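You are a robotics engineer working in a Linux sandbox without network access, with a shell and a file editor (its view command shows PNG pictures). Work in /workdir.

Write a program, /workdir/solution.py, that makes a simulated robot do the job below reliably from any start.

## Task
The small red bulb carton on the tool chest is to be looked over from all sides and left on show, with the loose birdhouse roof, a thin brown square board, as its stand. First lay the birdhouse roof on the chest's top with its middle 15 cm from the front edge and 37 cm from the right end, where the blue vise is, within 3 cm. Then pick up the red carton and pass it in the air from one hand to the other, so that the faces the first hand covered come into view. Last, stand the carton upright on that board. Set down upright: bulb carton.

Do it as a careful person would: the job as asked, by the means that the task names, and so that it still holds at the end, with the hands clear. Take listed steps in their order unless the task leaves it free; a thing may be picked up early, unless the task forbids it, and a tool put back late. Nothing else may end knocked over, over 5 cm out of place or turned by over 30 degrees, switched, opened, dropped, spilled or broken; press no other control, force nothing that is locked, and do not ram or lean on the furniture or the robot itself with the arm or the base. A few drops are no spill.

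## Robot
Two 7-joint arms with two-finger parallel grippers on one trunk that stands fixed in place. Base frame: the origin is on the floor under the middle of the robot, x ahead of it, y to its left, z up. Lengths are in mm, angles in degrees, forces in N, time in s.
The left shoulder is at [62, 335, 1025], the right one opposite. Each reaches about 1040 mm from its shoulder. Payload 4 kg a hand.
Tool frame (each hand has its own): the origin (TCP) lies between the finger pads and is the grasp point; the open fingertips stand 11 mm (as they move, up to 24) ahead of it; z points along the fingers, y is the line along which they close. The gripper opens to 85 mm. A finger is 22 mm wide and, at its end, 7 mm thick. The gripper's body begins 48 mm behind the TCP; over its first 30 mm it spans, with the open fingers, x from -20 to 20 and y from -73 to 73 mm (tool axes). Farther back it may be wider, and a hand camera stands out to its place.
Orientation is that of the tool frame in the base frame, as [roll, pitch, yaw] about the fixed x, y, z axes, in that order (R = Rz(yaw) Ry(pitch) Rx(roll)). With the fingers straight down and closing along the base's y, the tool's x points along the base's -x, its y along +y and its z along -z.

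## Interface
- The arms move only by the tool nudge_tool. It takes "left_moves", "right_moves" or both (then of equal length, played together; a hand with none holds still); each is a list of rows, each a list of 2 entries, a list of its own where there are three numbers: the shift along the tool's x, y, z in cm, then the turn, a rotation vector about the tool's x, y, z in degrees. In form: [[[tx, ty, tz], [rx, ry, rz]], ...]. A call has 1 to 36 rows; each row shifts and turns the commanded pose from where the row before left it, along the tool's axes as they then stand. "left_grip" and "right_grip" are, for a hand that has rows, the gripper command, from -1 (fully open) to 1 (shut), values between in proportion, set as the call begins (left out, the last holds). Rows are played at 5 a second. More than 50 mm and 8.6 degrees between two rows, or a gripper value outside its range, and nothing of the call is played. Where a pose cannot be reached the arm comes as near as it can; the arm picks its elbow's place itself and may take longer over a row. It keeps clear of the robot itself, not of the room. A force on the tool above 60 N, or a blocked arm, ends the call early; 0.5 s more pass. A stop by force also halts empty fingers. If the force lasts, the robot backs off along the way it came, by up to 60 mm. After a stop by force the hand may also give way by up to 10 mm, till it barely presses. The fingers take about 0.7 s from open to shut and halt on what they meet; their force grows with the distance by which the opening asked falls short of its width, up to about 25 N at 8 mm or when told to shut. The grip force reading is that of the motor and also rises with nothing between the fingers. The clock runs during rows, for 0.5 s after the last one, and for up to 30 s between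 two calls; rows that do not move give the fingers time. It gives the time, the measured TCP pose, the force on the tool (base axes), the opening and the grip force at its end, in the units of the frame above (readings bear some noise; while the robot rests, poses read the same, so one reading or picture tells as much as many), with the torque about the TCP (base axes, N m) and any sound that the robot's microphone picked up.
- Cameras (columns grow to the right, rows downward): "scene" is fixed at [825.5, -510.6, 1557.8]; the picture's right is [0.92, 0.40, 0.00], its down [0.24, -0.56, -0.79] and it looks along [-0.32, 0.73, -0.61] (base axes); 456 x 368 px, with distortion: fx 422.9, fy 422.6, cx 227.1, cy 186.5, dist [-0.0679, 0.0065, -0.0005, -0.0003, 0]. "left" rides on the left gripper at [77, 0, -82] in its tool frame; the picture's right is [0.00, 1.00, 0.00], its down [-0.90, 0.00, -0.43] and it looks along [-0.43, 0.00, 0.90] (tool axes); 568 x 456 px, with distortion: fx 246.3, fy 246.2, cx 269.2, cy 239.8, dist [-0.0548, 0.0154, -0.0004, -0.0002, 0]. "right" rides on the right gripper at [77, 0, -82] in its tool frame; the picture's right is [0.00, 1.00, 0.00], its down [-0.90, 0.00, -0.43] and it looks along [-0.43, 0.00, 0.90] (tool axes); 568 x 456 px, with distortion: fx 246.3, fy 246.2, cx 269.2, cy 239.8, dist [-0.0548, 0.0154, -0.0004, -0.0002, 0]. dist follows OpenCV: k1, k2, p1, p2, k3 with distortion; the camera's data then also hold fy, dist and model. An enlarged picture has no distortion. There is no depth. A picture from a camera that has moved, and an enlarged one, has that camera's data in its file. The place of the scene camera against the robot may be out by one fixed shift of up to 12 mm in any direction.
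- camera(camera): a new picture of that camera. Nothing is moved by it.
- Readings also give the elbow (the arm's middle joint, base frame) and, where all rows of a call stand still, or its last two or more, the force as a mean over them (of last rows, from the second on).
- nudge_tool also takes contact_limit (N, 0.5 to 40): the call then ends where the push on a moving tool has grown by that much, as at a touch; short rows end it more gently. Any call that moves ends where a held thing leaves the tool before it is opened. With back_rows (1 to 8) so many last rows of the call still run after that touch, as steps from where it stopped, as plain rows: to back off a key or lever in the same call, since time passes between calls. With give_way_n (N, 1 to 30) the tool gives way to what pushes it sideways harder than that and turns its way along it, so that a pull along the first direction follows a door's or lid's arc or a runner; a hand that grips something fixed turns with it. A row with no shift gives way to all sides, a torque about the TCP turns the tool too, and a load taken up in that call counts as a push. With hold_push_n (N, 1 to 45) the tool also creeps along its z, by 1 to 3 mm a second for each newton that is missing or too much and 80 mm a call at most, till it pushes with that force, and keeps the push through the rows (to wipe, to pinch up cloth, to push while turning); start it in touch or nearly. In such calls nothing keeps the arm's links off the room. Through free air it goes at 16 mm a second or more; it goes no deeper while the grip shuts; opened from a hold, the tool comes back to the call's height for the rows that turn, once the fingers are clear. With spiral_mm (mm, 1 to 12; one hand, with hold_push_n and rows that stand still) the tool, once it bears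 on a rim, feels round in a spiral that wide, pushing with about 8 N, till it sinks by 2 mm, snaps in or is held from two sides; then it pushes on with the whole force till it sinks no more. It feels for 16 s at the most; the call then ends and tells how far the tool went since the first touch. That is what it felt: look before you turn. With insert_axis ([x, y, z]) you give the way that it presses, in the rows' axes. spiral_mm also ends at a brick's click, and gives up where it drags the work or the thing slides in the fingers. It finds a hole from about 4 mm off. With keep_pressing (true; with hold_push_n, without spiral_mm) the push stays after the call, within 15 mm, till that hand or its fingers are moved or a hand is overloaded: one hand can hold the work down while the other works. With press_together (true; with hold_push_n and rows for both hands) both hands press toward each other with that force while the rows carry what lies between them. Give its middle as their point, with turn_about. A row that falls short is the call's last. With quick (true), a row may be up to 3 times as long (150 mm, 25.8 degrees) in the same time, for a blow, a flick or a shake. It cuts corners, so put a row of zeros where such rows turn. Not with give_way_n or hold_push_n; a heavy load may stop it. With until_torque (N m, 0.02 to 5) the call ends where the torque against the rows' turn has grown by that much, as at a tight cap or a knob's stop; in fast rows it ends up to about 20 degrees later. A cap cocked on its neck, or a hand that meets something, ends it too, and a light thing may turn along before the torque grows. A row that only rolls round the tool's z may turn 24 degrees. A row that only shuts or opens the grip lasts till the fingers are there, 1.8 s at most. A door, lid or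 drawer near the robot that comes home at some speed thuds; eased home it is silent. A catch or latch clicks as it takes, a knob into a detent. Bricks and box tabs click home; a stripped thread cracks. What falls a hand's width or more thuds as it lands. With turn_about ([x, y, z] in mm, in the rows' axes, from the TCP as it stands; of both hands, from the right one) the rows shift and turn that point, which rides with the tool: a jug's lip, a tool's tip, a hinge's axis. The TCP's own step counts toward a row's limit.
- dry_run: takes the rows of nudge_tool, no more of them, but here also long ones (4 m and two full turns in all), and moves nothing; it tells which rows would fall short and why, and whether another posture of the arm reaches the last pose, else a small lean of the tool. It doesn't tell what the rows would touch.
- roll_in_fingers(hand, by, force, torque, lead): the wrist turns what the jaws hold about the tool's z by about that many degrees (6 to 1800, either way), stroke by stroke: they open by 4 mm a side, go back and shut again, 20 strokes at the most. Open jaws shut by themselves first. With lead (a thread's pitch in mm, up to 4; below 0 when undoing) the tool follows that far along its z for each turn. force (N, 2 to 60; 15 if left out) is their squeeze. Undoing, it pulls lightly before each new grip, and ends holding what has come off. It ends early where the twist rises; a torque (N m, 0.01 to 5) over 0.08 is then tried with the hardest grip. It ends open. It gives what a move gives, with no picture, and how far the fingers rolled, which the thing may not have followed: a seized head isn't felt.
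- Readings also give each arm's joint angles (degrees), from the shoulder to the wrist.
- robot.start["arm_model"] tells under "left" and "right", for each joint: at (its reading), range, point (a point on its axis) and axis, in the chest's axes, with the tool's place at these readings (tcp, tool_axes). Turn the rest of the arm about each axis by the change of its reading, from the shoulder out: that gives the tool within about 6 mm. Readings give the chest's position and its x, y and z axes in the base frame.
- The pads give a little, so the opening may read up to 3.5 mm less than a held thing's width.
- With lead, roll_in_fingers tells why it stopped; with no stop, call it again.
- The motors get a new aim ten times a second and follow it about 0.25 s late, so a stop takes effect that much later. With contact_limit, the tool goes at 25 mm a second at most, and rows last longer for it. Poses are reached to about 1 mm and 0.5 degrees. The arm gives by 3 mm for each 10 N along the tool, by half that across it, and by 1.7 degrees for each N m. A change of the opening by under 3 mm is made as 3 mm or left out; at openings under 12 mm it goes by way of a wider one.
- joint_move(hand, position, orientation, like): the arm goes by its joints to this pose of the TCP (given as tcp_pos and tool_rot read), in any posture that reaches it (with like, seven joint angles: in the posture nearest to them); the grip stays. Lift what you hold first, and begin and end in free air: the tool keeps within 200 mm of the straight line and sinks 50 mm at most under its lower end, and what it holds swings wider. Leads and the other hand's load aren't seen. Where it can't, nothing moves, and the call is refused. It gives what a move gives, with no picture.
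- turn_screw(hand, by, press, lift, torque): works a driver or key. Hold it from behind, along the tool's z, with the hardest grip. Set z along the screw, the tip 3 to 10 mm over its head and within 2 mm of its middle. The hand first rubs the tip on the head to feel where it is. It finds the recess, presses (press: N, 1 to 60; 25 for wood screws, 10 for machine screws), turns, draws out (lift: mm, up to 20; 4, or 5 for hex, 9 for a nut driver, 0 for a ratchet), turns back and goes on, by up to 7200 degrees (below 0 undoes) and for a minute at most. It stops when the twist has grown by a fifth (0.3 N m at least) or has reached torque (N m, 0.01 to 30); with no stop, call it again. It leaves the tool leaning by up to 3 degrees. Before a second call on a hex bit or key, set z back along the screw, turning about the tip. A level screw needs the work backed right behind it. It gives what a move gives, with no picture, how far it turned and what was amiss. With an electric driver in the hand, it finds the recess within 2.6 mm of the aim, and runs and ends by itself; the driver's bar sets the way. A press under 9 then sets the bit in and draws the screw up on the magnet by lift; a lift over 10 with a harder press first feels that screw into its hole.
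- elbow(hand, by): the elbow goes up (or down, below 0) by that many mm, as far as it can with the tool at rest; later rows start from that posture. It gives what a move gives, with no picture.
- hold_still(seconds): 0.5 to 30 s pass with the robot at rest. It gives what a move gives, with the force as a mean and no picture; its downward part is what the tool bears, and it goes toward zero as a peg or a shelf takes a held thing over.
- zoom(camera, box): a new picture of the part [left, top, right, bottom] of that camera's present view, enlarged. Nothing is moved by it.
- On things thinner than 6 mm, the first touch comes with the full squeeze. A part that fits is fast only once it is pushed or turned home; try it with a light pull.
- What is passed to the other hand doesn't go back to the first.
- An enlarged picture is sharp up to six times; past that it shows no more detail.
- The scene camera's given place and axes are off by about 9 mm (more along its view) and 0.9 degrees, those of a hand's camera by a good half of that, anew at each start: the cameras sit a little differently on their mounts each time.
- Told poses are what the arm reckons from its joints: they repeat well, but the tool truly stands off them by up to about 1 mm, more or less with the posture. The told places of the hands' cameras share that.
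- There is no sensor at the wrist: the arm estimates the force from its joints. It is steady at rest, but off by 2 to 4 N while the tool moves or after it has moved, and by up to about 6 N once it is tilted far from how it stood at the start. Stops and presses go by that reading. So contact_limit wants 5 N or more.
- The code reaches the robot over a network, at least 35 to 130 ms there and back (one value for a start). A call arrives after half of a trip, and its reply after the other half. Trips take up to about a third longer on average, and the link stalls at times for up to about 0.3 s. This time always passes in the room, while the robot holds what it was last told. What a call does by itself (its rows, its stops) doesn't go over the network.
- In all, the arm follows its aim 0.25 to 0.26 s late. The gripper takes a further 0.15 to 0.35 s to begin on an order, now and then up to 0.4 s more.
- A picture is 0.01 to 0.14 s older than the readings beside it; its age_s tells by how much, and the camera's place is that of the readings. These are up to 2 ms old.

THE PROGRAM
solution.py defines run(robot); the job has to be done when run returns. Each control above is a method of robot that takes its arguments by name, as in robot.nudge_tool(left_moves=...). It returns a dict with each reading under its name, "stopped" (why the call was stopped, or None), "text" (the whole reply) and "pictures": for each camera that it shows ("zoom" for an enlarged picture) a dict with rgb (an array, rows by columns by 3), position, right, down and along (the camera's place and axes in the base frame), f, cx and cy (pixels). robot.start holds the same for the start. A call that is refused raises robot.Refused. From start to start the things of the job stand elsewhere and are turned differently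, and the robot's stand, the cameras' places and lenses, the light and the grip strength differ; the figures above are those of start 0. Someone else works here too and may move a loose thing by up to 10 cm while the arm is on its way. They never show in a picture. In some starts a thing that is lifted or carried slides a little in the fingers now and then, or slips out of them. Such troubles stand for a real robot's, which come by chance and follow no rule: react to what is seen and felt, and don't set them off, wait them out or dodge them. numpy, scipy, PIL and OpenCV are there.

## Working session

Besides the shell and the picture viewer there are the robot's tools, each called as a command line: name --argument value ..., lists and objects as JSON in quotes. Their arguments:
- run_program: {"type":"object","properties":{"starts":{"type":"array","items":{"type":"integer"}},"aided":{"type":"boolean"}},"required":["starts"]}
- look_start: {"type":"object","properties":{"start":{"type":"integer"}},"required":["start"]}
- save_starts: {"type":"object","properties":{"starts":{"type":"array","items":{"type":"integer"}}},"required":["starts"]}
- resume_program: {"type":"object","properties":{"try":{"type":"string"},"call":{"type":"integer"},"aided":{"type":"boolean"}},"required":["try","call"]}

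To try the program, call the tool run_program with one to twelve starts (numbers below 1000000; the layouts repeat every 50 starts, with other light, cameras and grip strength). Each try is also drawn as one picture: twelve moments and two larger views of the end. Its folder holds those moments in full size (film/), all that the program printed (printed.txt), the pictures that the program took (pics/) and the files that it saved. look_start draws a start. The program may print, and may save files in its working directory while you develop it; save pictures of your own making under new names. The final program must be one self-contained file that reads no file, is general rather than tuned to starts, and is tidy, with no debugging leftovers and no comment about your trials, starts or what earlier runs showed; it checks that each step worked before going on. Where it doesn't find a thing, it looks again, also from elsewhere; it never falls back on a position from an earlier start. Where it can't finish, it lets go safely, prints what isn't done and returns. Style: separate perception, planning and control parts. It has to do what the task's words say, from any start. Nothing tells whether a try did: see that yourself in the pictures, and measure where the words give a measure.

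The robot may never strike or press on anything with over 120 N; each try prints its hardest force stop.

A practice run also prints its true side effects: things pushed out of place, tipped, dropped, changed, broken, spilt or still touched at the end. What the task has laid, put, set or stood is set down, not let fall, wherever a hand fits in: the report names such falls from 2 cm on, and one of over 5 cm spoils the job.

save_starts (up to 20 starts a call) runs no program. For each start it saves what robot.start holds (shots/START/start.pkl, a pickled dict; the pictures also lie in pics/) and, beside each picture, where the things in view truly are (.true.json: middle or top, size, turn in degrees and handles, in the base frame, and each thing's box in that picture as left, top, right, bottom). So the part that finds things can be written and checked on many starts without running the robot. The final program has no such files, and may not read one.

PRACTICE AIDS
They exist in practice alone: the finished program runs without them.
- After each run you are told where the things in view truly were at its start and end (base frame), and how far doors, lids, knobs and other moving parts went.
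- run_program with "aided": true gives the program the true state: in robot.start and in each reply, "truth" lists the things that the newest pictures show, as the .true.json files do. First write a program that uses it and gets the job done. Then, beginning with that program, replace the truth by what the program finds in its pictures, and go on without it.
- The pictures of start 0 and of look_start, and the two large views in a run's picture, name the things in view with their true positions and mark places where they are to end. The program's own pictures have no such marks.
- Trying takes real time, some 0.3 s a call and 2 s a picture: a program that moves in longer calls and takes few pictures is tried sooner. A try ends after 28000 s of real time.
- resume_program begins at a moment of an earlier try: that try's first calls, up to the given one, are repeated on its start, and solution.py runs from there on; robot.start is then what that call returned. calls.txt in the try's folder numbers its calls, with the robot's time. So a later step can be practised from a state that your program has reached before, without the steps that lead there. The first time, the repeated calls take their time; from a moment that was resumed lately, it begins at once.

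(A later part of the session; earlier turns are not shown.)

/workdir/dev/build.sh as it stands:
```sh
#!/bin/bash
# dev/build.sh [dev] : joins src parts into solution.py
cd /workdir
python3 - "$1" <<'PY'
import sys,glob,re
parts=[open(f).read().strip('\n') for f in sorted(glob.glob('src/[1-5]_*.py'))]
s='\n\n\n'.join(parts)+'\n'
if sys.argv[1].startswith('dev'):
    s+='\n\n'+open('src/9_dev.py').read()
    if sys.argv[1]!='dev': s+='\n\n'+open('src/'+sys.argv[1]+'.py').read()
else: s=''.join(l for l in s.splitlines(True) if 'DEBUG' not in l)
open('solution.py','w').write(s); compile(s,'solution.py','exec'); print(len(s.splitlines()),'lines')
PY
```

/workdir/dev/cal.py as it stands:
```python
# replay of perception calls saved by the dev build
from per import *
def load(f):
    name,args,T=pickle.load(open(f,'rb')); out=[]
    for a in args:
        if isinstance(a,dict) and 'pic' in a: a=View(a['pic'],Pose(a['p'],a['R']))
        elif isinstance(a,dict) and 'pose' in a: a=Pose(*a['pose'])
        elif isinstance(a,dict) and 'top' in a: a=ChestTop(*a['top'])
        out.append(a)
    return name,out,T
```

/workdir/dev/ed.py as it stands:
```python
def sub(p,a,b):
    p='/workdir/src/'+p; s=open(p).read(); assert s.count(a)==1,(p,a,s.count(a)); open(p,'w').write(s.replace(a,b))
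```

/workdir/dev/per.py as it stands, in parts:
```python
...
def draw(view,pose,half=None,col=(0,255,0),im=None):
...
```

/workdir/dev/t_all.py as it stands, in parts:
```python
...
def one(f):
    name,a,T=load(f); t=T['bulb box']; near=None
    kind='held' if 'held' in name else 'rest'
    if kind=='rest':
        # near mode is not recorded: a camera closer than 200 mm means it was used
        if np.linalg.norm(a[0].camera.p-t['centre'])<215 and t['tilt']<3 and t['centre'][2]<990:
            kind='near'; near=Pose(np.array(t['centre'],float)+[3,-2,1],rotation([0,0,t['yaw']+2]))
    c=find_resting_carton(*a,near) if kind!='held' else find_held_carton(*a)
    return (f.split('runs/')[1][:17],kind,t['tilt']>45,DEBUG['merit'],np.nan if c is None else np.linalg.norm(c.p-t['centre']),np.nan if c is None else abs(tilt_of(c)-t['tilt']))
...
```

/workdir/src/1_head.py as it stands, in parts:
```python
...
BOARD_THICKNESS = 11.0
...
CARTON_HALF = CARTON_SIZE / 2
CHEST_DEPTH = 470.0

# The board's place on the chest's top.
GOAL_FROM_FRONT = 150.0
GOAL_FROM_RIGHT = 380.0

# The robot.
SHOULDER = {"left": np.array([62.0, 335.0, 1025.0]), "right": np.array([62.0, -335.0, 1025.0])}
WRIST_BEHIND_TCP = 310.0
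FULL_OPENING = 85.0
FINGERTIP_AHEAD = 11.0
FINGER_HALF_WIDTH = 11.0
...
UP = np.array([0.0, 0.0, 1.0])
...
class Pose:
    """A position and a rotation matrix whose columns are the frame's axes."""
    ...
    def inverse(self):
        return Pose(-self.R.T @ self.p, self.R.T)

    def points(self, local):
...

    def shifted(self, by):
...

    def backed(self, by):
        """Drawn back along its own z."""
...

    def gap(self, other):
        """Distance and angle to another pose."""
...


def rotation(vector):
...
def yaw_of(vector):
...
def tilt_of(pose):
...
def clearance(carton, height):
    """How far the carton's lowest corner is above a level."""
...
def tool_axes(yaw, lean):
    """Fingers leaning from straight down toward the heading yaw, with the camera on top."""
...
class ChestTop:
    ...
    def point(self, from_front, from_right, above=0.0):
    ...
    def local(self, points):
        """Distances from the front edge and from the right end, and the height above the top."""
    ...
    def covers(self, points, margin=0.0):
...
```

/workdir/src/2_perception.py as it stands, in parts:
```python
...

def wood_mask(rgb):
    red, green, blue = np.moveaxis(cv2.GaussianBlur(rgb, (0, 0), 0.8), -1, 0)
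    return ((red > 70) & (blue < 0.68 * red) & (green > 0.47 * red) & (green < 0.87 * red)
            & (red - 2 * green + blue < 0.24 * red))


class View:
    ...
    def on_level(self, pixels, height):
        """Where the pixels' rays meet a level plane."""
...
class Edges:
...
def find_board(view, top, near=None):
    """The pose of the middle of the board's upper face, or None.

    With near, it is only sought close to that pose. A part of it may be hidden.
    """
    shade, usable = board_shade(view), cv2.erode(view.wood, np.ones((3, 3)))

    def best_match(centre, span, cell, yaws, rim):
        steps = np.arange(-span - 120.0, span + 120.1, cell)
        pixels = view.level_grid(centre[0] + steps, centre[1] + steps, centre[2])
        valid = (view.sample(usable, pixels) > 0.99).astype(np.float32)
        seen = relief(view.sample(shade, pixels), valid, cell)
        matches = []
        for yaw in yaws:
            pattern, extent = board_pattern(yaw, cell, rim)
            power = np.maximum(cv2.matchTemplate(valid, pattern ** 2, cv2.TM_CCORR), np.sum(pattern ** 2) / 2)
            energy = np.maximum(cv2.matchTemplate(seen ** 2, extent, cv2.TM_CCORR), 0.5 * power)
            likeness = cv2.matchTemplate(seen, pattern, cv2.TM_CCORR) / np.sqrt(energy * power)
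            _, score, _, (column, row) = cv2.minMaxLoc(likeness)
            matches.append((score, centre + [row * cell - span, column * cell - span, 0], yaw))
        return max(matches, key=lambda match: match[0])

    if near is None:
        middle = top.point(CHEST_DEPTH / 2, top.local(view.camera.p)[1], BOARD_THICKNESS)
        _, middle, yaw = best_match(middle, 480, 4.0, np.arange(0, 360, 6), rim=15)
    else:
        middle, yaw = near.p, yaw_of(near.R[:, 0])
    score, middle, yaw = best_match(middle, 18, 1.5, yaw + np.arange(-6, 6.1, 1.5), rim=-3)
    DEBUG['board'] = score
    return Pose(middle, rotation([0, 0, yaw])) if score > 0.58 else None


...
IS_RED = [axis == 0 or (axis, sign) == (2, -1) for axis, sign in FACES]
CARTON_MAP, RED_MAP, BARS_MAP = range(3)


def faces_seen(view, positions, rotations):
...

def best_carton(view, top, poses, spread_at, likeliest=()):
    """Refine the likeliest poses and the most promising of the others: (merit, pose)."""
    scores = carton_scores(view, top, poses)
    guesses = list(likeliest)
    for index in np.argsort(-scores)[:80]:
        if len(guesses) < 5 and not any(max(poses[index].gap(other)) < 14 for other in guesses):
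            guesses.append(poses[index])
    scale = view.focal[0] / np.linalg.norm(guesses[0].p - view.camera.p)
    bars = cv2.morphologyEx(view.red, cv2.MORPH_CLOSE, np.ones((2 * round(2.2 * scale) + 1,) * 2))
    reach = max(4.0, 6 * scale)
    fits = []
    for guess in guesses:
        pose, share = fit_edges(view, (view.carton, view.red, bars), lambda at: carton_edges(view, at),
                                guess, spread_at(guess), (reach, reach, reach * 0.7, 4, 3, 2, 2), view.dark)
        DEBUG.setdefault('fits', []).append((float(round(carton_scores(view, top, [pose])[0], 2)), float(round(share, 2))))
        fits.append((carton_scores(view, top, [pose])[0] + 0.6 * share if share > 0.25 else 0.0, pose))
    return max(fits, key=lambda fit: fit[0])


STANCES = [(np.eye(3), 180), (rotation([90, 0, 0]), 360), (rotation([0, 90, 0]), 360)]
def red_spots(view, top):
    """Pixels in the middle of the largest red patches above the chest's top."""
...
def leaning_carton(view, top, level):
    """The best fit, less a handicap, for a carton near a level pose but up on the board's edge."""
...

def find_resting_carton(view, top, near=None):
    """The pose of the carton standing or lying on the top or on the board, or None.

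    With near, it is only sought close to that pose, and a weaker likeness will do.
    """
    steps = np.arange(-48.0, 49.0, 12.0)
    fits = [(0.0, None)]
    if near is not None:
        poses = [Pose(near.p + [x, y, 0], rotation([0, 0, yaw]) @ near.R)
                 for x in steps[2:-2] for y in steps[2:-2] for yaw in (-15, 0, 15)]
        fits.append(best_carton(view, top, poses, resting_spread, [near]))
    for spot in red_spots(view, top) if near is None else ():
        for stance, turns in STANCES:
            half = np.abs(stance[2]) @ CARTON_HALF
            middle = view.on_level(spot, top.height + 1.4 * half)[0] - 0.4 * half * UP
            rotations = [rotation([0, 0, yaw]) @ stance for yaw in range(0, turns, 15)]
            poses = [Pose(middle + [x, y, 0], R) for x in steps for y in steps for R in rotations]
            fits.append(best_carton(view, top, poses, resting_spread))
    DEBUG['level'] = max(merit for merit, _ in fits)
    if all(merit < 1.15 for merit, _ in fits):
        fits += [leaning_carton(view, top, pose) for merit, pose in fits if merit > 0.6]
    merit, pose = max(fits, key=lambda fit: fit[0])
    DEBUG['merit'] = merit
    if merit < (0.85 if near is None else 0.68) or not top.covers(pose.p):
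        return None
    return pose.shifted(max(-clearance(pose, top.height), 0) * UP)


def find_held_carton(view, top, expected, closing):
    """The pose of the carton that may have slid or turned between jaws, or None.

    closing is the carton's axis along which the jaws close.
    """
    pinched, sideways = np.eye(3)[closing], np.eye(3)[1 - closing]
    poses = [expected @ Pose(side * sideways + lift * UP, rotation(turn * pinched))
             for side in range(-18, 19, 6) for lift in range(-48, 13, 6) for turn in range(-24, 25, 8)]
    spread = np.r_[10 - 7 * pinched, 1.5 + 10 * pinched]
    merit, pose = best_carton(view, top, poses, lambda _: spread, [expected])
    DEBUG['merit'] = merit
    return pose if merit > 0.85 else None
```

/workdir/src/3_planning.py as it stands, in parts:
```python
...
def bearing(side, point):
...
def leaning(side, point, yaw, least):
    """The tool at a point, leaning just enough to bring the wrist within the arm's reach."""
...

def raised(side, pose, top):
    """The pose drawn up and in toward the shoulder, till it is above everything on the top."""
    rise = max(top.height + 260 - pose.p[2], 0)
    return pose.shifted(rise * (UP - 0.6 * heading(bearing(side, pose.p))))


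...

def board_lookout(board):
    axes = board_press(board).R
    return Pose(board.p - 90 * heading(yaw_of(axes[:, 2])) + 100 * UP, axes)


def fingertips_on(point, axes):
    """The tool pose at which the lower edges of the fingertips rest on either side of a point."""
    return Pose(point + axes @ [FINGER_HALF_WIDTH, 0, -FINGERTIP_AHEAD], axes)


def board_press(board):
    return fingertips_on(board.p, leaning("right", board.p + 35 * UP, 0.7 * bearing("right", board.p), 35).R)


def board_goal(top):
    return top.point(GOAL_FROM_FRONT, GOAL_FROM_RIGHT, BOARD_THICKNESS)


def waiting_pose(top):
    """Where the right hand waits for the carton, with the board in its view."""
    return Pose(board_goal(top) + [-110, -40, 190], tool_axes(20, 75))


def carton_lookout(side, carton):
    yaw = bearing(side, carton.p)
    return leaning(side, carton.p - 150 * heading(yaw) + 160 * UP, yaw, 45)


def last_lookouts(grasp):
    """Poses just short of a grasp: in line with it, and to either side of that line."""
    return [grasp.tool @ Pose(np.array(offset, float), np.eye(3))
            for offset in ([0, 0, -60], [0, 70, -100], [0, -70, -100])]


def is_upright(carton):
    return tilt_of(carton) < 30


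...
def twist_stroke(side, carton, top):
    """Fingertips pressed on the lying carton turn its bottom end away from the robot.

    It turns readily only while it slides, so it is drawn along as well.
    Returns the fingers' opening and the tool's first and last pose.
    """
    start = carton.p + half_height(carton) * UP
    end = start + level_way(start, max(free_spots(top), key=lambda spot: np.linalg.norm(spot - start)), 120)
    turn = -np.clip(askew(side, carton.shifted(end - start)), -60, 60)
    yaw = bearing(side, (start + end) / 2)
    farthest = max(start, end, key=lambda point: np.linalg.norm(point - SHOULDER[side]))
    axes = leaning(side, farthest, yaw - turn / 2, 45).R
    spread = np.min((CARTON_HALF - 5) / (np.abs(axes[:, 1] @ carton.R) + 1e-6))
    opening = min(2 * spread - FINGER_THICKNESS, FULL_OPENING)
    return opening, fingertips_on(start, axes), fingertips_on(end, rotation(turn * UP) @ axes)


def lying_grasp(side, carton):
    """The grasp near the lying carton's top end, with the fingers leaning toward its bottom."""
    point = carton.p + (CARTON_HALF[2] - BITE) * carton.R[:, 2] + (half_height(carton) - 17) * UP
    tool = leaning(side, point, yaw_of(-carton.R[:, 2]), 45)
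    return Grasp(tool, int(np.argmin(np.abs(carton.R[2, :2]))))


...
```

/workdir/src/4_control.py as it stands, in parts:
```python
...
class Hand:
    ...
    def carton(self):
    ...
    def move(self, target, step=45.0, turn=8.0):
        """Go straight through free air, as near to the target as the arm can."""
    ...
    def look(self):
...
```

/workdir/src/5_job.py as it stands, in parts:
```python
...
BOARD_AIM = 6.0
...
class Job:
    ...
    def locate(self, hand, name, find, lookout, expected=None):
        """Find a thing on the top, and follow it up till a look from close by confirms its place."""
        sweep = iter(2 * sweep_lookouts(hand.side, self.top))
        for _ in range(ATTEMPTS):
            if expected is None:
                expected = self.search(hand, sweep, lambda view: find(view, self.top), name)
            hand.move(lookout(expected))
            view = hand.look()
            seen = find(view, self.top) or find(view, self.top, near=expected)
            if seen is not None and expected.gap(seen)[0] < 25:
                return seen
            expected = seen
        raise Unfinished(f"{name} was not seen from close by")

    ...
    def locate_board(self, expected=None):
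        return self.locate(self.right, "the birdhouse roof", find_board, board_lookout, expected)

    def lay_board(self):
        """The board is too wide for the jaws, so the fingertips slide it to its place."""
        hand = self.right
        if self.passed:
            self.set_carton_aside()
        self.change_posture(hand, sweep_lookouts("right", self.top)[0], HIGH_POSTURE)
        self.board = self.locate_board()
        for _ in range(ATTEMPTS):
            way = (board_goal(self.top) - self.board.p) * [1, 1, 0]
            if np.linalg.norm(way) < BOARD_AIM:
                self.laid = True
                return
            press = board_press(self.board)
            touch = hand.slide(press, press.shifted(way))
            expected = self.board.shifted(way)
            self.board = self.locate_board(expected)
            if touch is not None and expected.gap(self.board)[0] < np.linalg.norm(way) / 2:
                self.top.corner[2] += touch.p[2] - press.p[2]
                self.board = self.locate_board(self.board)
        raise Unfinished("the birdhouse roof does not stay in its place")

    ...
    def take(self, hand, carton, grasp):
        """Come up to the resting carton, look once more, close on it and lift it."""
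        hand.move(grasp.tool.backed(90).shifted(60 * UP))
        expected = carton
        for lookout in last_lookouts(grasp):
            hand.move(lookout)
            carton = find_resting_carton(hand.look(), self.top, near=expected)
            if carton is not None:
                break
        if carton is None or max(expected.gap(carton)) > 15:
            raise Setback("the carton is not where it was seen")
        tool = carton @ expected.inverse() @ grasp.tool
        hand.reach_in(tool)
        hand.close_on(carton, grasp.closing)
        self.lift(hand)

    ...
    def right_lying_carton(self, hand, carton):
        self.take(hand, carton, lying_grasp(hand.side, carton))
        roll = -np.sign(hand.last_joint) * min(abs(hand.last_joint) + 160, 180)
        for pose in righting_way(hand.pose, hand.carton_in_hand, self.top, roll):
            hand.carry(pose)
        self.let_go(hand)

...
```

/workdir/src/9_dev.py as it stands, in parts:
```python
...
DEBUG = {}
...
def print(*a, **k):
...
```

View /workdir/pics/t.png

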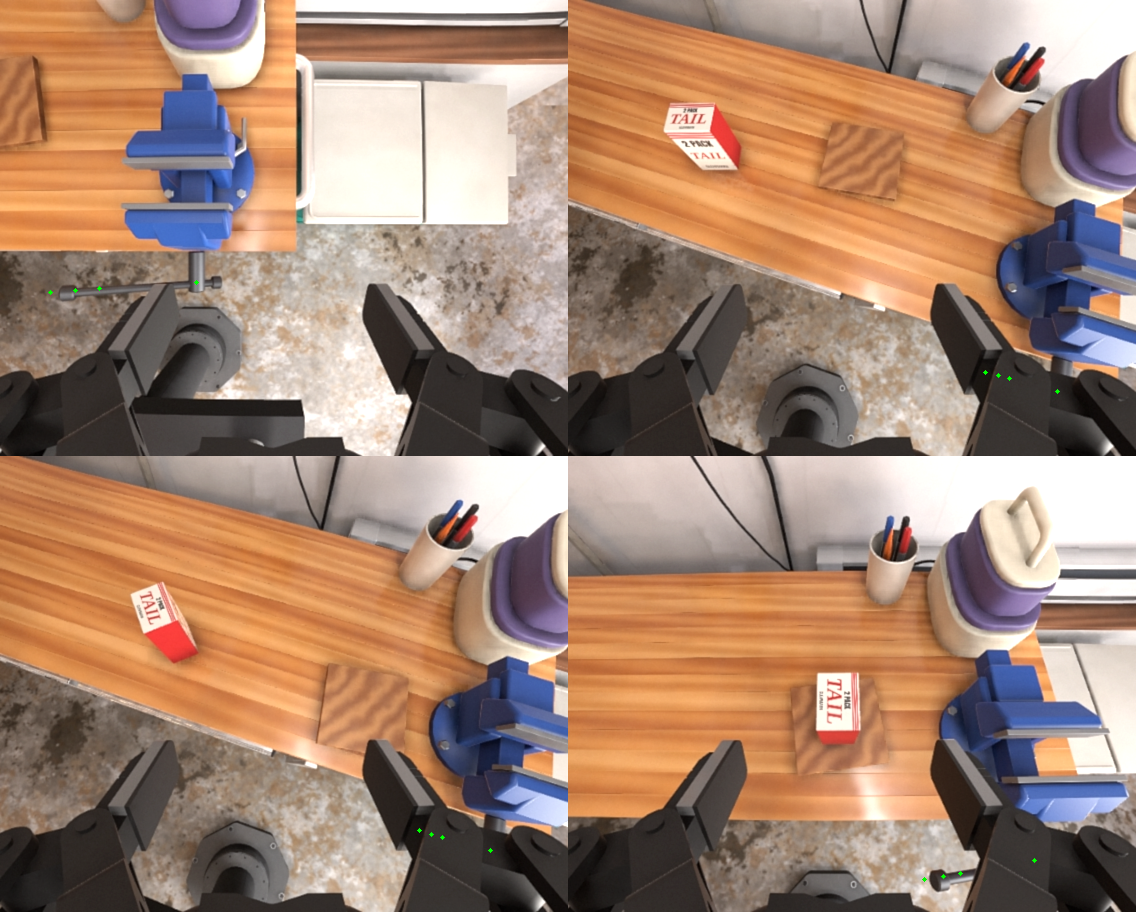

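```bash
cd /workdir; cat dev/ed.py; python3 - <<'E'
import sys; sys.path.insert(0,'dev')
from ed import sub
H,P,L,C,J=('src/1_head.py','src/2_perception.py','src/3_planning.py','src/4_control.py','src/5_job.py')
sub(H,'''CHEST_DEPTH = 470.0

# The board's place on the chest's top.
GOAL_FROM_FRONT = 150.0
GOAL_FROM_RIGHT = 380.0
''','''CHEST_DEPTH = 470.0

# The end of the vise's handle: from the top's front edge, from its right end, and above it.
VISE_HANDLE = (-40.0, 275.0, 130.0)

# The board's place. The wooden top juts out past the chest's right end, so the board is aimed
# 1 cm beyond the 37 cm asked for when measured from the wood; 3 cm are allowed.
GOAL_FROM_FRONT = 150.0
GOAL_FROM_RIGHT = 380.0
''')
sub(H,'''WRIST_BEHIND_TCP = 310.0
''','''WRIST_BEHIND_TCP = 310.0
ROOM_AROUND_HAND = 85.0
''')
# perception
sub(P,'''    With near, it is only sought close to that pose. A part of it may be hidden.
''','''    near is a pose at which it is expected; there it is also found if a part of it is hidden.
''')
sub(P,'''    if near is None:
        middle = top.point(CHEST_DEPTH / 2, top.local(view.camera.p)[1], BOARD_THICKNESS)
        _, middle, yaw = best_match(middle, 480, 4.0, np.arange(0, 360, 6), rim=15)
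    else:
        middle, yaw = near.p, yaw_of(near.R[:, 0])
    score, middle, yaw = best_match(middle, 18, 1.5, yaw + np.arange(-6, 6.1, 1.5), rim=-3)
''','''    middle = top.point(CHEST_DEPTH / 2, top.local(view.camera.p)[1], BOARD_THICKNESS)
    guesses = [best_match(middle, 480, 4.0, np.arange(0, 360, 6), rim=15)[1:]]
    if near is not None:
        guesses.append((near.p, yaw_of(near.R[:, 0])))
    matches = [best_match(middle, 18, 1.5, yaw + np.arange(-6, 6.1, 1.5), rim=-3) for middle, yaw in guesses]
    score, middle, yaw = max(matches, key=lambda match: match[0])
''')
s=open(P).read()
a=s.index('def find_resting_carton'); b=s.index('def find_held_carton')
s=s[:a]+'''def carton_near(view, top, near):
    steps = np.arange(-24.0, 25.0, 12.0)
    poses = [Pose(near.p + [x, y, 0], rotation([0, 0, yaw]) @ near.R)
             for x in steps for y in steps for yaw in (-15, 0, 15)]
    return best_carton(view, top, poses, resting_spread, [near])


def cartons_anywhere(view, top):
    """The best fit for each red patch and each way in which the carton can rest on a level."""
    steps = np.arange(-48.0, 49.0, 12.0)
    for spot, (stance, turns) in itertools.product(red_spots(view, top), STANCES):
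        half = np.abs(stance[2]) @ CARTON_HALF
        middle = view.on_level(spot, top.height + 1.4 * half)[0] - 0.4 * half * UP
        rotations = [rotation([0, 0, yaw]) @ stance for yaw in range(0, turns, 15)]
        poses = [Pose(middle + [x, y, 0], R) for x in steps for y in steps for R in rotations]
        yield best_carton(view, top, poses, resting_spread)


def find_resting_carton(view, top, near=None):
    """The pose of the carton standing or lying on the top or on the board, or None.

    near is a pose at which it is expected; there a weaker likeness will do.
    """
    fits = [] if near is None else [carton_near(view, top, near)]
    if all(merit < SURE_MERIT for merit, _ in fits):
        fits += cartons_anywhere(view, top)
    DEBUG['level'] = max([0] + [merit for merit, _ in fits])
    if all(merit < SURE_MERIT for merit, _ in fits):
        fits += [leaning_carton(view, top, pose) for merit, pose in fits if merit > 0.6]
    fits = [(merit, pose) for merit, pose in fits if top.covers(pose.p)]
    DEBUG['merit'] = max([0] + [merit for merit, _ in fits])
    fits = [(merit, pose) for merit, pose in fits
            if merit > (WEAK_MERIT if near is not None and near.gap(pose)[0] < 20 else FAIR_MERIT)]
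    if not fits:
        return None
    _, pose = max(fits, key=lambda fit: fit[0])
    return pose.shifted(max(-clearance(pose, top.height), 0) * UP)


'''+s[b:]
s=s.replace("return pose if merit > 0.85 else None","return pose if merit > FAIR_MERIT else None")
s=s.replace('''CARTON_MAP, RED_MAP, BARS_MAP = range(3)
''','''CARTON_MAP, RED_MAP, BARS_MAP = range(3)
WEAK_MERIT, FAIR_MERIT, SURE_MERIT = 0.68, 0.88, 1.15
''')
open(P,'w').write(s)
# planning
sub(L,'''def raised(side, pose, top):''','''def clears_vise(top, tool):
    """Whether the hand, from its fingers up to its wrist, keeps off the vise's handle."""
    handle = tool.inverse().points(top.point(*VISE_HANDLE))
    nearest = np.clip(handle, [0, 0, -WRIST_BEHIND_TCP], 0)
    return np.linalg.norm(handle - nearest) > ROOM_AROUND_HAND


def lean_past_vise(top, point, yaw, lean):
    """The lean asked for, or less where the hand would come near the vise's handle."""
    while lean > 10 and not clears_vise(top, Pose(point, tool_axes(yaw, lean))):
        lean -= 5
    return lean


def raised(side, pose, top):''')
s=open(L).read()
a=s.index('def board_lookout'); b=s.index('def waiting_pose')
s=s[:a]+'''def fingertips_on(point, axes):
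    """The tool pose at which the lower edges of the fingertips rest on either side of a point."""
    return Pose(point + axes @ [FINGER_HALF_WIDTH, 0, -FINGERTIP_AHEAD], axes)


def board_goal(top):
    return top.point(GOAL_FROM_FRONT, GOAL_FROM_RIGHT, BOARD_THICKNESS)


def board_press(top, board):
    yaw = 0.7 * bearing("right", board.p)
    lean = lean_past_vise(top, board.p + 15 * UP, yaw, 35)
    return fingertips_on(board.p, leaning("right", board.p + 35 * UP, yaw, lean).R)


def board_way(top, board):
    """The way to the board's goal, or as much of it as one stroke covers clear of the vise."""
    press, way = board_press(top, board), (board_goal(top) - board.p) * [1, 1, 0]
    shares = [share for share in (1.0, 0.8, 0.6, 0.4) if clears_vise(top, press.shifted(share * way))]
    return max(shares, default=0.2) * way


def board_lookout(top, board):
    axes = board_press(top, board).R
    return Pose(board.p - axes[:, 2] * [140, 140, 0] + 110 * UP, axes)


'''+s[b:]
a=s.index('def last_lookouts'); b=s.index('def is_upright')
s=s[:a]+'''def above_grasp(grasp):
    """A pose on the way in to a grasp that is clear of the carton however it stands."""
    return grasp.tool.backed(90).shifted(60 * UP)


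def last_lookouts(grasp):
    """A pose just short of a grasp, and then poses higher up: in line with it and to its sides."""
    return [grasp.tool.backed(60)] + [above_grasp(grasp).shifted(aside * grasp.tool.R[:, 1])
                                      for aside in (0, 70, -70)]


'''+s[b:]
open(L,'w').write(s)
sub(L,'''    yaw = bearing(side, (start + end) / 2)
    farthest = max(start, end, key=lambda point: np.linalg.norm(point - SHOULDER[side]))
    axes = leaning(side, farthest, yaw - turn / 2, 45).R
''','''    yaw = bearing(side, (start + end) / 2) - turn / 2
    farthest = max(start, end, key=lambda point: np.linalg.norm(point - SHOULDER[side]))
    axes = leaning(side, farthest, yaw, lean_past_vise(top, start + 15 * UP, yaw, 45)).R
''')
sub(L,'''def lying_grasp(side, carton):''','''def lying_grasp(side, carton, top):''')
sub(L,'''    tool = leaning(side, point, yaw_of(-carton.R[:, 2]), 45)
''','''    yaw = yaw_of(-carton.R[:, 2])
    tool = leaning(side, point, yaw, lean_past_vise(top, point, yaw, 45))
''')
# job
sub(J,'''            view = hand.look()
            seen = find(view, self.top) or find(view, self.top, near=expected)
''','''            seen = find(hand.look(), self.top, near=expected)
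''')
sub(J,'''        return self.locate(self.right, "the birdhouse roof", find_board, board_lookout, expected)
''','''        return self.locate(self.right, "the birdhouse roof", find_board,
                           lambda board: board_lookout(self.top, board), expected)
''')
sub(J,'''            way = (board_goal(self.top) - self.board.p) * [1, 1, 0]
            if np.linalg.norm(way) < BOARD_AIM:
                self.laid = True
                return
            press = board_press(self.board)
''','''            if np.linalg.norm(self.board.p - board_goal(self.top)) < BOARD_AIM:
                self.laid = True
                return
            press, way = board_press(self.top, self.board), board_way(self.top, self.board)
''')
sub(J,'''        hand.move(grasp.tool.backed(90).shifted(60 * UP))
''','''        hand.move(above_grasp(grasp))
''')
sub(J,'lying_grasp(hand.side, carton))','lying_grasp(hand.side, carton, self.top))')
E
dev/build.sh dev; cd dev; python3 t_all.py 010 014 016 017 018
```

```text
def sub(p,a,b):
    p='/workdir/src/'+p; s=open(p).read(); assert s.count(a)==1,(p,a,s.count(a)); open(p,'w').write(s.replace(a,b))
1361 linesTraceback (most recent call last):
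  File "<stdin>", line 4, in <module>
  File "/workdir/dev/ed.py", line 2, in sub
    p='/workdir/src/'+p; s=open(p).read(); assert s.count(a)==1,(p,a,s.count(a)); open(p,'w').write(s.replace(a,b))
                           ~~~~^^^
FileNotFoundError: [Errno 2] No such file or directory: '/workdir/src/src/1_head.py'
multiprocessing.pool.RemoteTraceback: 
"""
Traceback (most recent call last):
  File "/workdir/dev/t_all.py", line 13, in one
    c=find_resting_carton(*a,near) if kind!='held' else find_held_carton(*a)
      ~~~~~~~~~~~~~~~~~~~^^^^^^^^^
TypeError: find_resting_carton() takes from 2 to 3 positional arguments but 4 were given
"""

The above exception was the direct cause of the following exception:

Traceback (most recent call last):
  File "/workdir/dev/t_all.py", line 17, in <module>
    with mp.Pool(os.cpu_count()) as p: rows=p.map(one,fs)
                                            ~~~~~^^^^^^^^
TypeError: find_resting_carton() takes from 2 to 3 positional arguments but 4 were given
```

```bash
cd /workdir; cp -r src /tmp/src_ctx3; cat > dev/ed.py <<'E'
import os
def sub(p,a,b):
    p='/workdir/src/'+os.path.basename(p); s=open(p).read(); assert s.count(a)==1,(p,a,s.count(a)); open(p,'w').write(s.replace(a,b))
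E
python3 - <<'E'
import sys; sys.path.insert(0,'dev')
from ed import sub
H,P,L,C,J=('src/1_head.py','src/2_perception.py','src/3_planning.py','src/4_control.py','src/5_job.py')
sub(H,'''CHEST_DEPTH = 470.0

# The board's place on the chest's top.
GOAL_FROM_FRONT = 150.0
GOAL_FROM_RIGHT = 380.0
''','''CHEST_DEPTH = 470.0

# The end of the vise's handle: from the top's front edge, from its right end, and above it.
VISE_HANDLE = (-40.0, 275.0, 130.0)

# The board's place. The wooden top juts out past the chest's right end, so the board is aimed
# 1 cm beyond the 37 cm asked for when measured from the wood; 3 cm are allowed.
GOAL_FROM_FRONT = 150.0
GOAL_FROM_RIGHT = 380.0
''')
sub(H,'''WRIST_BEHIND_TCP = 310.0
''','''WRIST_BEHIND_TCP = 310.0
ROOM_AROUND_HAND = 85.0
''')
# perception
sub(P,'''    With near, it is only sought close to that pose. A part of it may be hidden.
''','''    near is a pose at which it is expected; there it is also found if a part of it is hidden.
''')
sub(P,'''    if near is None:
        middle = top.point(CHEST_DEPTH / 2, top.local(view.camera.p)[1], BOARD_THICKNESS)
        _, middle, yaw = best_match(middle, 480, 4.0, np.arange(0, 360, 6), rim=15)
    else:
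        middle, yaw = near.p, yaw_of(near.R[:, 0])
    score, middle, yaw = best_match(middle, 18, 1.5, yaw + np.arange(-6, 6.1, 1.5), rim=-3)
''','''    middle = top.point(CHEST_DEPTH / 2, top.local(view.camera.p)[1], BOARD_THICKNESS)
    guesses = [best_match(middle, 480, 4.0, np.arange(0, 360, 6), rim=15)[1:]]
    if near is not None:
        guesses.append((near.p, yaw_of(near.R[:, 0])))
    matches = [best_match(middle, 18, 1.5, yaw + np.arange(-6, 6.1, 1.5), rim=-3) for middle, yaw in guesses]
    score, middle, yaw = max(matches, key=lambda match: match[0])
''')
s=open(P).read()
a=s.index('def find_resting_carton'); b=s.index('def find_held_carton')
s=s[:a]+'''def carton_near(view, top, near):
    steps = np.arange(-24.0, 25.0, 12.0)
    poses = [Pose(near.p + [x, y, 0], rotation([0, 0, yaw]) @ near.R)
             for x in steps for y in steps for yaw in (-15, 0, 15)]
    return best_carton(view, top, poses, resting_spread, [near])


def cartons_anywhere(view, top):
    """The best fit for each red patch and each way in which the carton can rest on a level."""
    steps = np.arange(-48.0, 49.0, 12.0)
    for spot, (stance, turns) in itertools.product(red_spots(view, top), STANCES):
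        half = np.abs(stance[2]) @ CARTON_HALF
        middle = view.on_level(spot, top.height + 1.4 * half)[0] - 0.4 * half * UP
        rotations = [rotation([0, 0, yaw]) @ stance for yaw in range(0, turns, 15)]
        poses = [Pose(middle + [x, y, 0], R) for x in steps for y in steps for R in rotations]
        yield best_carton(view, top, poses, resting_spread)


def find_resting_carton(view, top, near=None):
    """The pose of the carton standing or lying on the top or on the board, or None.

    near is a pose at which it is expected; there a weaker likeness will do.
    """
    fits = [] if near is None else [carton_near(view, top, near)]
    if all(merit < SURE_MERIT for merit, _ in fits):
        fits += cartons_anywhere(view, top)
    DEBUG['level'] = max([0] + [merit for merit, _ in fits])
    if all(merit < SURE_MERIT for merit, _ in fits):
        fits += [leaning_carton(view, top, pose) for merit, pose in fits if merit > 0.6]
    fits = [(merit, pose) for merit, pose in fits if top.covers(pose.p)]
    DEBUG['merit'] = max([0] + [merit for merit, _ in fits])
    fits = [(merit, pose) for merit, pose in fits
            if merit > (WEAK_MERIT if near is not None and near.gap(pose)[0] < 20 else FAIR_MERIT)]
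    if not fits:
        return None
    _, pose = max(fits, key=lambda fit: fit[0])
    return pose.shifted(max(-clearance(pose, top.height), 0) * UP)


'''+s[b:]
s=s.replace("return pose if merit > 0.85 else None","return pose if merit > FAIR_MERIT else None")
s=s.replace('''CARTON_MAP, RED_MAP, BARS_MAP = range(3)
''','''CARTON_MAP, RED_MAP, BARS_MAP = range(3)
WEAK_MERIT, FAIR_MERIT, SURE_MERIT = 0.68, 0.88, 1.15
''')
open(P,'w').write(s)
# planning
sub(L,'''def raised(side, pose, top):''','''def clears_vise(top, tool):
    """Whether the hand, from its fingers up to its wrist, keeps off the vise's handle."""
    handle = tool.inverse().points(top.point(*VISE_HANDLE))
    nearest = np.clip(handle, [0, 0, -WRIST_BEHIND_TCP], 0)
    return np.linalg.norm(handle - nearest) > ROOM_AROUND_HAND


def lean_past_vise(top, point, yaw, lean):
    """The lean asked for, or less where the hand would come near the vise's handle."""
    while lean > 10 and not clears_vise(top, Pose(point, tool_axes(yaw, lean))):
        lean -= 5
    return lean


def raised(side, pose, top):''')
s=open(L).read()
a=s.index('def board_lookout'); b=s.index('def waiting_pose')
s=s[:a]+'''def fingertips_on(point, axes):
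    """The tool pose at which the lower edges of the fingertips rest on either side of a point."""
    return Pose(point + axes @ [FINGER_HALF_WIDTH, 0, -FINGERTIP_AHEAD], axes)


def board_goal(top):
    return top.point(GOAL_FROM_FRONT, GOAL_FROM_RIGHT, BOARD_THICKNESS)


def board_press(top, board):
    yaw = 0.7 * bearing("right", board.p)
    lean = lean_past_vise(top, board.p + 15 * UP, yaw, 35)
    return fingertips_on(board.p, leaning("right", board.p + 35 * UP, yaw, lean).R)


def board_way(top, board):
    """The way to the board's goal, or as much of it as one stroke covers clear of the vise."""
    press, way = board_press(top, board), (board_goal(top) - board.p) * [1, 1, 0]
    shares = [share for share in (1.0, 0.8, 0.6, 0.4) if clears_vise(top, press.shifted(share * way))]
    return max(shares, default=0.2) * way


def board_lookout(top, board):
    axes = board_press(top, board).R
    return Pose(board.p - axes[:, 2] * [140, 140, 0] + 110 * UP, axes)


'''+s[b:]
a=s.index('def last_lookouts'); b=s.index('def is_upright')
s=s[:a]+'''def above_grasp(grasp):
    """A pose on the way in to a grasp that is clear of the carton however it stands."""
    return grasp.tool.backed(90).shifted(60 * UP)


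def last_lookouts(grasp):
    """A pose just short of a grasp, and then poses higher up: in line with it and to its sides."""
    return [grasp.tool.backed(60)] + [above_grasp(grasp).shifted(aside * grasp.tool.R[:, 1])
                                      for aside in (0, 70, -70)]


'''+s[b:]
open(L,'w').write(s)
sub(L,'''    yaw = bearing(side, (start + end) / 2)
    farthest = max(start, end, key=lambda point: np.linalg.norm(point - SHOULDER[side]))
    axes = leaning(side, farthest, yaw - turn / 2, 45).R
''','''    yaw = bearing(side, (start + end) / 2) - turn / 2
    farthest = max(start, end, key=lambda point: np.linalg.norm(point - SHOULDER[side]))
    axes = leaning(side, farthest, yaw, lean_past_vise(top, start + 15 * UP, yaw, 45)).R
''')
sub(L,'''def lying_grasp(side, carton):''','''def lying_grasp(side, carton, top):''')
sub(L,'''    tool = leaning(side, point, yaw_of(-carton.R[:, 2]), 45)
''','''    yaw = yaw_of(-carton.R[:, 2])
    tool = leaning(side, point, yaw, lean_past_vise(top, point, yaw, 45))
''')
# job
sub(J,'''            view = hand.look()
            seen = find(view, self.top) or find(view, self.top, near=expected)
''','''            seen = find(hand.look(), self.top, near=expected)
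''')
sub(J,'''        return self.locate(self.right, "the birdhouse roof", find_board, board_lookout, expected)
''','''        return self.locate(self.right, "the birdhouse roof", find_board,
                           lambda board: board_lookout(self.top, board), expected)
''')
sub(J,'''            way = (board_goal(self.top) - self.board.p) * [1, 1, 0]
            if np.linalg.norm(way) < BOARD_AIM:
                self.laid = True
                return
            press = board_press(self.board)
''','''            if np.linalg.norm(self.board.p - board_goal(self.top)) < BOARD_AIM:
                self.laid = True
                return
            press, way = board_press(self.top, self.board), board_way(self.top, self.board)
''')
sub(J,'''        hand.move(grasp.tool.backed(90).shifted(60 * UP))
''','''        hand.move(above_grasp(grasp))
''')
sub(J,'lying_grasp(hand.side, carton))','lying_grasp(hand.side, carton, self.top))')
E
sed -i "s/c=find_resting_carton(\*a,near) if/c=find_resting_carton(*a[:2],a[2] if len(a)>2 else near) if/; s/        if np.linalg.norm(a\[0\].camera.p-t\['centre'\])<215 and/        if len(a)>2: kind='near'\n        elif np.linalg.norm(a[0].camera.p-t['centre'])<215 and/" dev/t_all.py
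dev/build.sh dev; cd dev; python3 t_all.py 010 014 016 017 018 019 020
```

```text
1406 lines
rest upright 128 merit [0.75, 1.04, 1.14, 1.27] err [ 3.8  7.1 11.2] tilt [0.2 9.2] none 3
rest lying 18 merit [1.09, 1.18, 1.34, 1.38] err [4.6 6.7 8.4] tilt [0.1 0.1] none 0
near upright 46 merit [0.86, 0.91, 1.22, 1.31] err [1.5 2.8 6.3] tilt [0.3 0.5] none 1
near lying 2 merit [1.32, 1.33, 1.35, 1.39] err [2.6 2.9 3. ] tilt [0. 0.] none 0
held upright 211 merit [0.96, 1.02, 1.09, 1.14] err [2.1 3.2 4.3] tilt [0.8 1.3] none 0
   014_start1/c197_f rest 0.75 nan nan
   020_start18/c096_ rest 0.86 nan nan
   020_start18/c099_ rest 0.86 nan nan
   020_start18/c103_ near 0.86 nan nan
   020_start18/c043_ near 0.91 0.4 0.1
   018_start18/c043_ near 0.91 0.5 0.1
   010_start17/c034_ rest 1.22 8.8 0.0
   010_start17/c080_ rest 1.12 9.9 0.1
   010_start2/c041_f rest 1.21 9.4 0.1
   014_start1/c074_f rest 1.41 8.4 0.1
   014_start1/c166_f rest 1.18 11.2 0.0
   019_start13/c162_ rest 1.04 11.1 9.2
   020_start0/c165_f rest 1.06 9.4 0.1
   020_start18/c093_ rest 1.23 8.1 0.0
```

```bash
cd /workdir/dev; python3 - <<'E'
from cal import *
n,a,T=load('../runs/020_start18/c093_find_resting_carton.pkl'); e=find_resting_carton(*a[:2]); print(e.p,tilt_of(e),DEBUG['merit'],T['bulb box'])
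ims=[draw(a[0],e)]
for f in ('c096','c099'):
    n,a,T=load(f'../runs/020_start18/{f}_find_resting_carton.pkl'); DEBUG.clear(); c=find_resting_carton(*a[:2],e); print(c and (c.p,tilt_of(c)),DEBUG)
    ims.append(draw(a[0],c))
n,a,T=load('../runs/018_start18/c043_find_resting_carton.pkl'); DEBUG.clear(); c=find_resting_carton(*a); print(DEBUG); ims.append(draw(a[0],c))
cv2.imwrite('../pics/t.png',np.vstack([np.hstack(ims[:2]),np.hstack(ims[2:])])[...,::-1])
E
```

```text
[ 709.1 -132.4 1002. ] 14.983711206128023 1.2259794482809911 {'name': 'bulb box', 'centre': [710.0, -133.0, 994.0], 'size': [70.0, 50.0, 110.0], 'yaw': -179.0, 'tilt': 15, 'foot_top_z': [930.0, 1058.0]}
(array([ 709. , -135.5,  999. ]), np.float64(15.29083698628939)) {'fits': [(0.65, 0.95), (0.65, 0.96), (0.65, 0.95), (0.65, 0.95), (0.27, 0.14)], 'level': np.float64(1.2326122059714555), 'merit': np.float64(1.2326122059714555)}
(array([ 709.8, -135.1,  997. ]), np.float64(15.242171880134137)) {'fits': [(0.63, 0.92), (0.63, 0.92), (0.63, 0.92), (0.63, 0.92), (0.63, 0.45)], 'level': np.float64(1.1792152818593291), 'merit': np.float64(1.1792152818593291)}
{'fits': [(0.56, 0.56), (0.56, 0.56), (0.56, 0.56), (0.42, 0.32), (0.42, 0.32), (0.56, 0.56), (0.56, 0.56), (0.49, 0.12), (0.42, 0.32), (0.46, 0.04), (0.56, 0.31), (0.55, 0.3), (0.49, 0.31), (0.39, 0.07), (0.46, 0.3), (-0.01, 0.41), (-0.01, 0.41), (-0.01, 0.41), (-0.01, 0.41), (-0.04, 0.19), (0.56, 0.57), (0.45, 0.06), (0.42, 0.32), (0.45, 0.1), (0.48, 0.09), (0.56, 0.31), (0.55, 0.3), (0.49, 0.31), (0.55, 0.2), (0.5, 0.27), (-0.01, 0.42), (-0.01, 0.41), (-0.01, 0.41), (-0.01, 0.41), (-0.04, 0.17), (0.56, 0.56), (0.56, 0.56), (0.49, 0.14), (0.29, 0.36), (0.52, 0.12), (0.56, 0.31), (0.5, 0.36), (0.49, 0.31), (0.52, 0.36), (0.3, 0.28), (-0.01, 0.41), (-0.01,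 0.41), (-0.01, 0.42), (-0.01, 0.41), (-0.04, 0.13), (0.57, 0.56), (0.57, 0.56), (0.58, 0.56), (0.54, 0.53), (0.54, 0.33), (0.57, 0.56), (0.57, 0.56), (0.58, 0.55), (0.55, 0.53), (0.54, 0.33), (0.59, 0.34), (0.51, 0.31), (0.59, 0.33), (0.59, 0.33), (0.5, 0.32), (0.57, 0.56), (0.57, 0.56), (0.58, 0.56), (0.54, 0.53), (0.54, 0.34), (0.59, 0.34), (0.51, 0.31), (0.59, 0.33), (0.59, 0.33), (0.5, 0.32), (0.57, 0.56), (0.57, 0.56), (0.58, 0.56), (0.55, 0.53), (0.54, 0.33), (0.59, 0.34), (0.51, 0.31), (0.59, 0.33), (0.59, 0.33), (0.5, 0.32)], 'level': np.float64(0.9056662869966241), 'merit': np.float64(0.9056662869966241)}
```

View /workdir/pics/t.png

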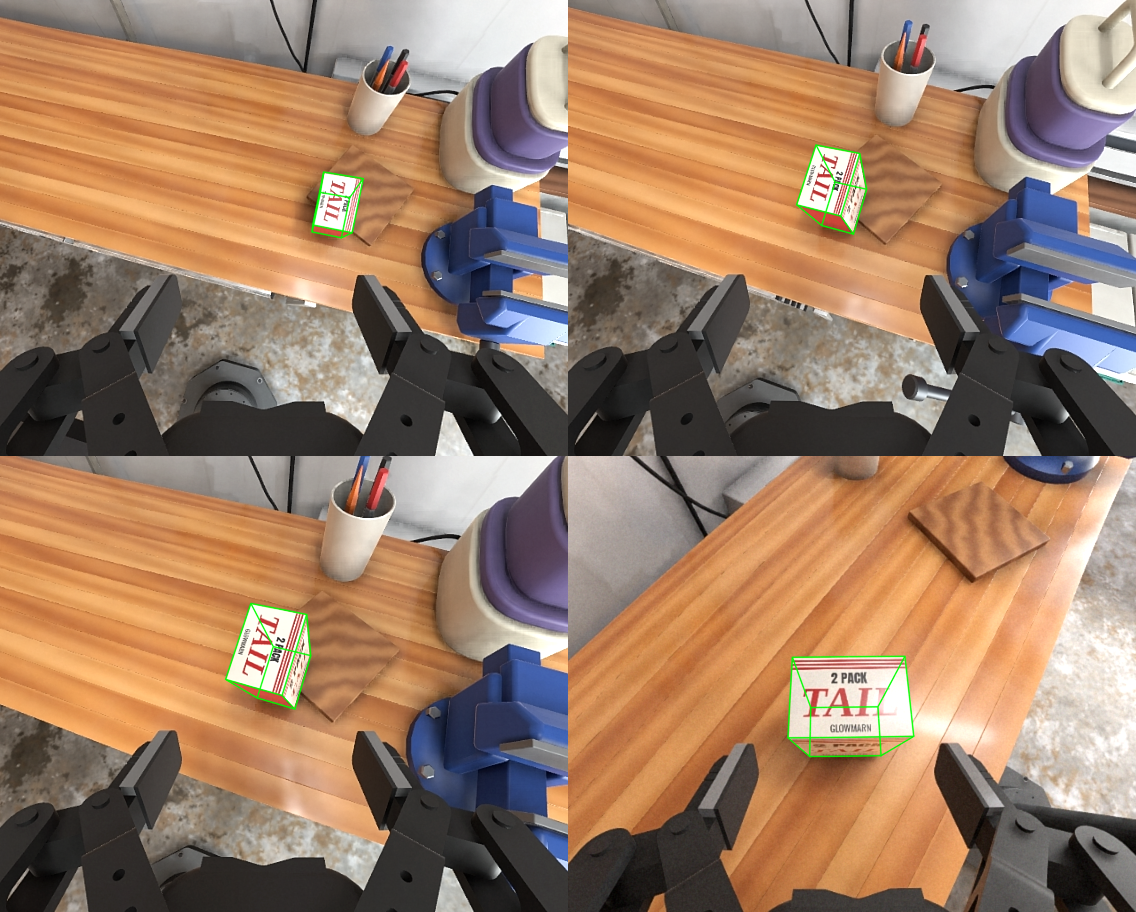

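```bash
cd /workdir; python3 - <<'E'
import sys; sys.path.insert(0,'dev')
from ed import sub
P='2_perception.py'
sub(P,'''def cartons_anywhere(view, top):
    """The best fit for each red patch and each way in which the carton can rest on a level."""
    steps = np.arange(-48.0, 49.0, 12.0)
    for spot, (stance, turns) in itertools.product(red_spots(view, top), STANCES):
        half = np.abs(stance[2]) @ CARTON_HALF
        middle = view.on_level(spot, top.height + 1.4 * half)[0] - 0.4 * half * UP
        rotations = [rotation([0, 0, yaw]) @ stance for yaw in range(0, turns, 15)]
        poses = [Pose(middle + [x, y, 0], R) for x in steps for y in steps for R in rotations]
        yield best_carton(view, top, poses, resting_spread)
''','''def carton_at_spot(view, top, spot, stance, turns):
    steps = np.arange(-48.0, 49.0, 12.0)
    half = np.abs(stance[2]) @ CARTON_HALF
    middle = view.on_level(spot, top.height + 1.4 * half)[0] - 0.4 * half * UP
    rotations = [rotation([0, 0, yaw]) @ stance for yaw in range(0, turns, 15)]
    poses = [Pose(middle + [x, y, 0], R) for x in steps for y in steps for R in rotations]
    return best_carton(view, top, poses, resting_spread)


def cartons_anywhere(view, top):
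    """The best fit at any red patch, for each way in which the carton can rest on a level."""
    spots = red_spots(view, top)
    return [best_of([carton_at_spot(view, top, spot, *stance) for spot in spots])
            for stance in STANCES if spots]
''')
sub(P,'''def best_carton(view, top, poses''','''def best_of(fits):
    return max(fits, key=lambda fit: fit[0])


def best_carton(view, top, poses''')
sub(P,'''pose))
    return max(fits, key=lambda fit: fit[0])
''','''pose))
    return best_of(fits)
''')
sub(P,'''    _, pose = max(fits, key=lambda fit: fit[0])
''','''    _, pose = best_of(fits)
''')
s=open('src/'+P).read()
blk='''def best_of(fits):
    return max(fits, key=lambda fit: fit[0])


'''
s=s.replace(blk,'').replace('def wood_mask(rgb):',blk+'def wood_mask(rgb):')
s=s.replace('return max(matches, key=lambda match: match[0])','return best_of(matches)').replace('max(matches, key=lambda match: match[0])','best_of(matches)')
open('src/'+P,'w').write(s)
E
grep -n "best_of" src/2_perception.py; dev/build.sh devhook
```

```text
13:def best_of(fits):
299:        return best_of(matches)
306:    score, middle, yaw = best_of(matches)
421:    return best_of(fits)
469:    return [best_of([carton_at_spot(view, top, spot, *stance) for spot in spots])
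490:    _, pose = best_of(fits)
1442 lines
```

run_program --starts '[7]' --aided true

```text
start 7: the program ran to its end; ended at 269 s after 190 calls; force stops 0; side effects: none; picture: runs/021_start7/film.png
truly, at the start (base frame, mm): birdhouse roof middle [811.0, 67.0, 935.0], turned 8.0 degrees; tool chest top top [805.0, 580.0, 930.0], turned -90.0 degrees; bulb box middle [737.0, 323.0, 985.0], turned -73.0 degrees; bench vise screw middle [540.0, -255.0, 1003.0], turned to 3780.0 degrees (shut 0.0, open 7200.0); bench vise jaw middle [647.0, -280.0, 1009.0], slid to 42.0 (shut 0.0, open 80.0)
truly, at the end (base frame, mm): birdhouse roof middle [715.0, -39.0, 935.0], turned 6.0 degrees; tool chest top top [805.0, 580.0, 930.0], turned -90.0 degrees; bulb box middle [717.0, -40.0, 996.0], turned -180.0 degrees; bench vise screw middle [540.0, -255.0, 1003.0], turned to 3780.0 degrees (shut 0.0, open 7200.0); bench vise jaw middle [647.0, -280.0, 1009.0], slid to 42.0 (shut 0.0, open 80.0); pencil middle [973.0, -125.0, 1000.0], turned -39.0 degrees; marker middle [973.0, -149.0, 1000.0], turned -25.0 degrees; yard tool battery middle [938.0, -295.0, 1074.0], turned 0.0 degrees; marker middle [997.0, -125.0, 1000.0], turned -45.0 degrees; marker middle [997.0, -149.0, 1000.0], turned -67.0 degrees; pen cup middle [985.0, -137.0, 980.0], turned 0.0 degrees
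truly, parts that move: bench vise screw turns from 0 (shut) to 7200 (open) degrees: 3780 at the start, 3780 to 3780 on the way, 3780 at the end; bench vise jaw slides from 0 (shut) to 80 (open) mm: 42 at the start, 42 to 42 on the way, 42 at the end; tool chest key turns from 0 (shut) to 90 (open) degrees: -0 at the start, -0 to -0 on the way, -0 at the end; top wide chest drawer slides from 0 (shut) to 340 (open) mm: 0 at the start, 0 to 0 on the way, 0 at the end; power station switch turns from 0 (shut) to 50 (open) degrees: 50 at the start, 50 to 50 on the way, 50 at the end; fourth wide chest drawer slides from 0 (shut) to 340 (open) mm: 0 at the start, 0 to 0 on the way, 0 at the end; third wide chest drawer slides from 0 (shut) to 340 (open) mm: 0 at the start, 0 to 0 on the way, 0 at the end
Trying again: the birdhouse roof is no longer seen in its place.
Done: the carton stands on the birdhouse roof.
```

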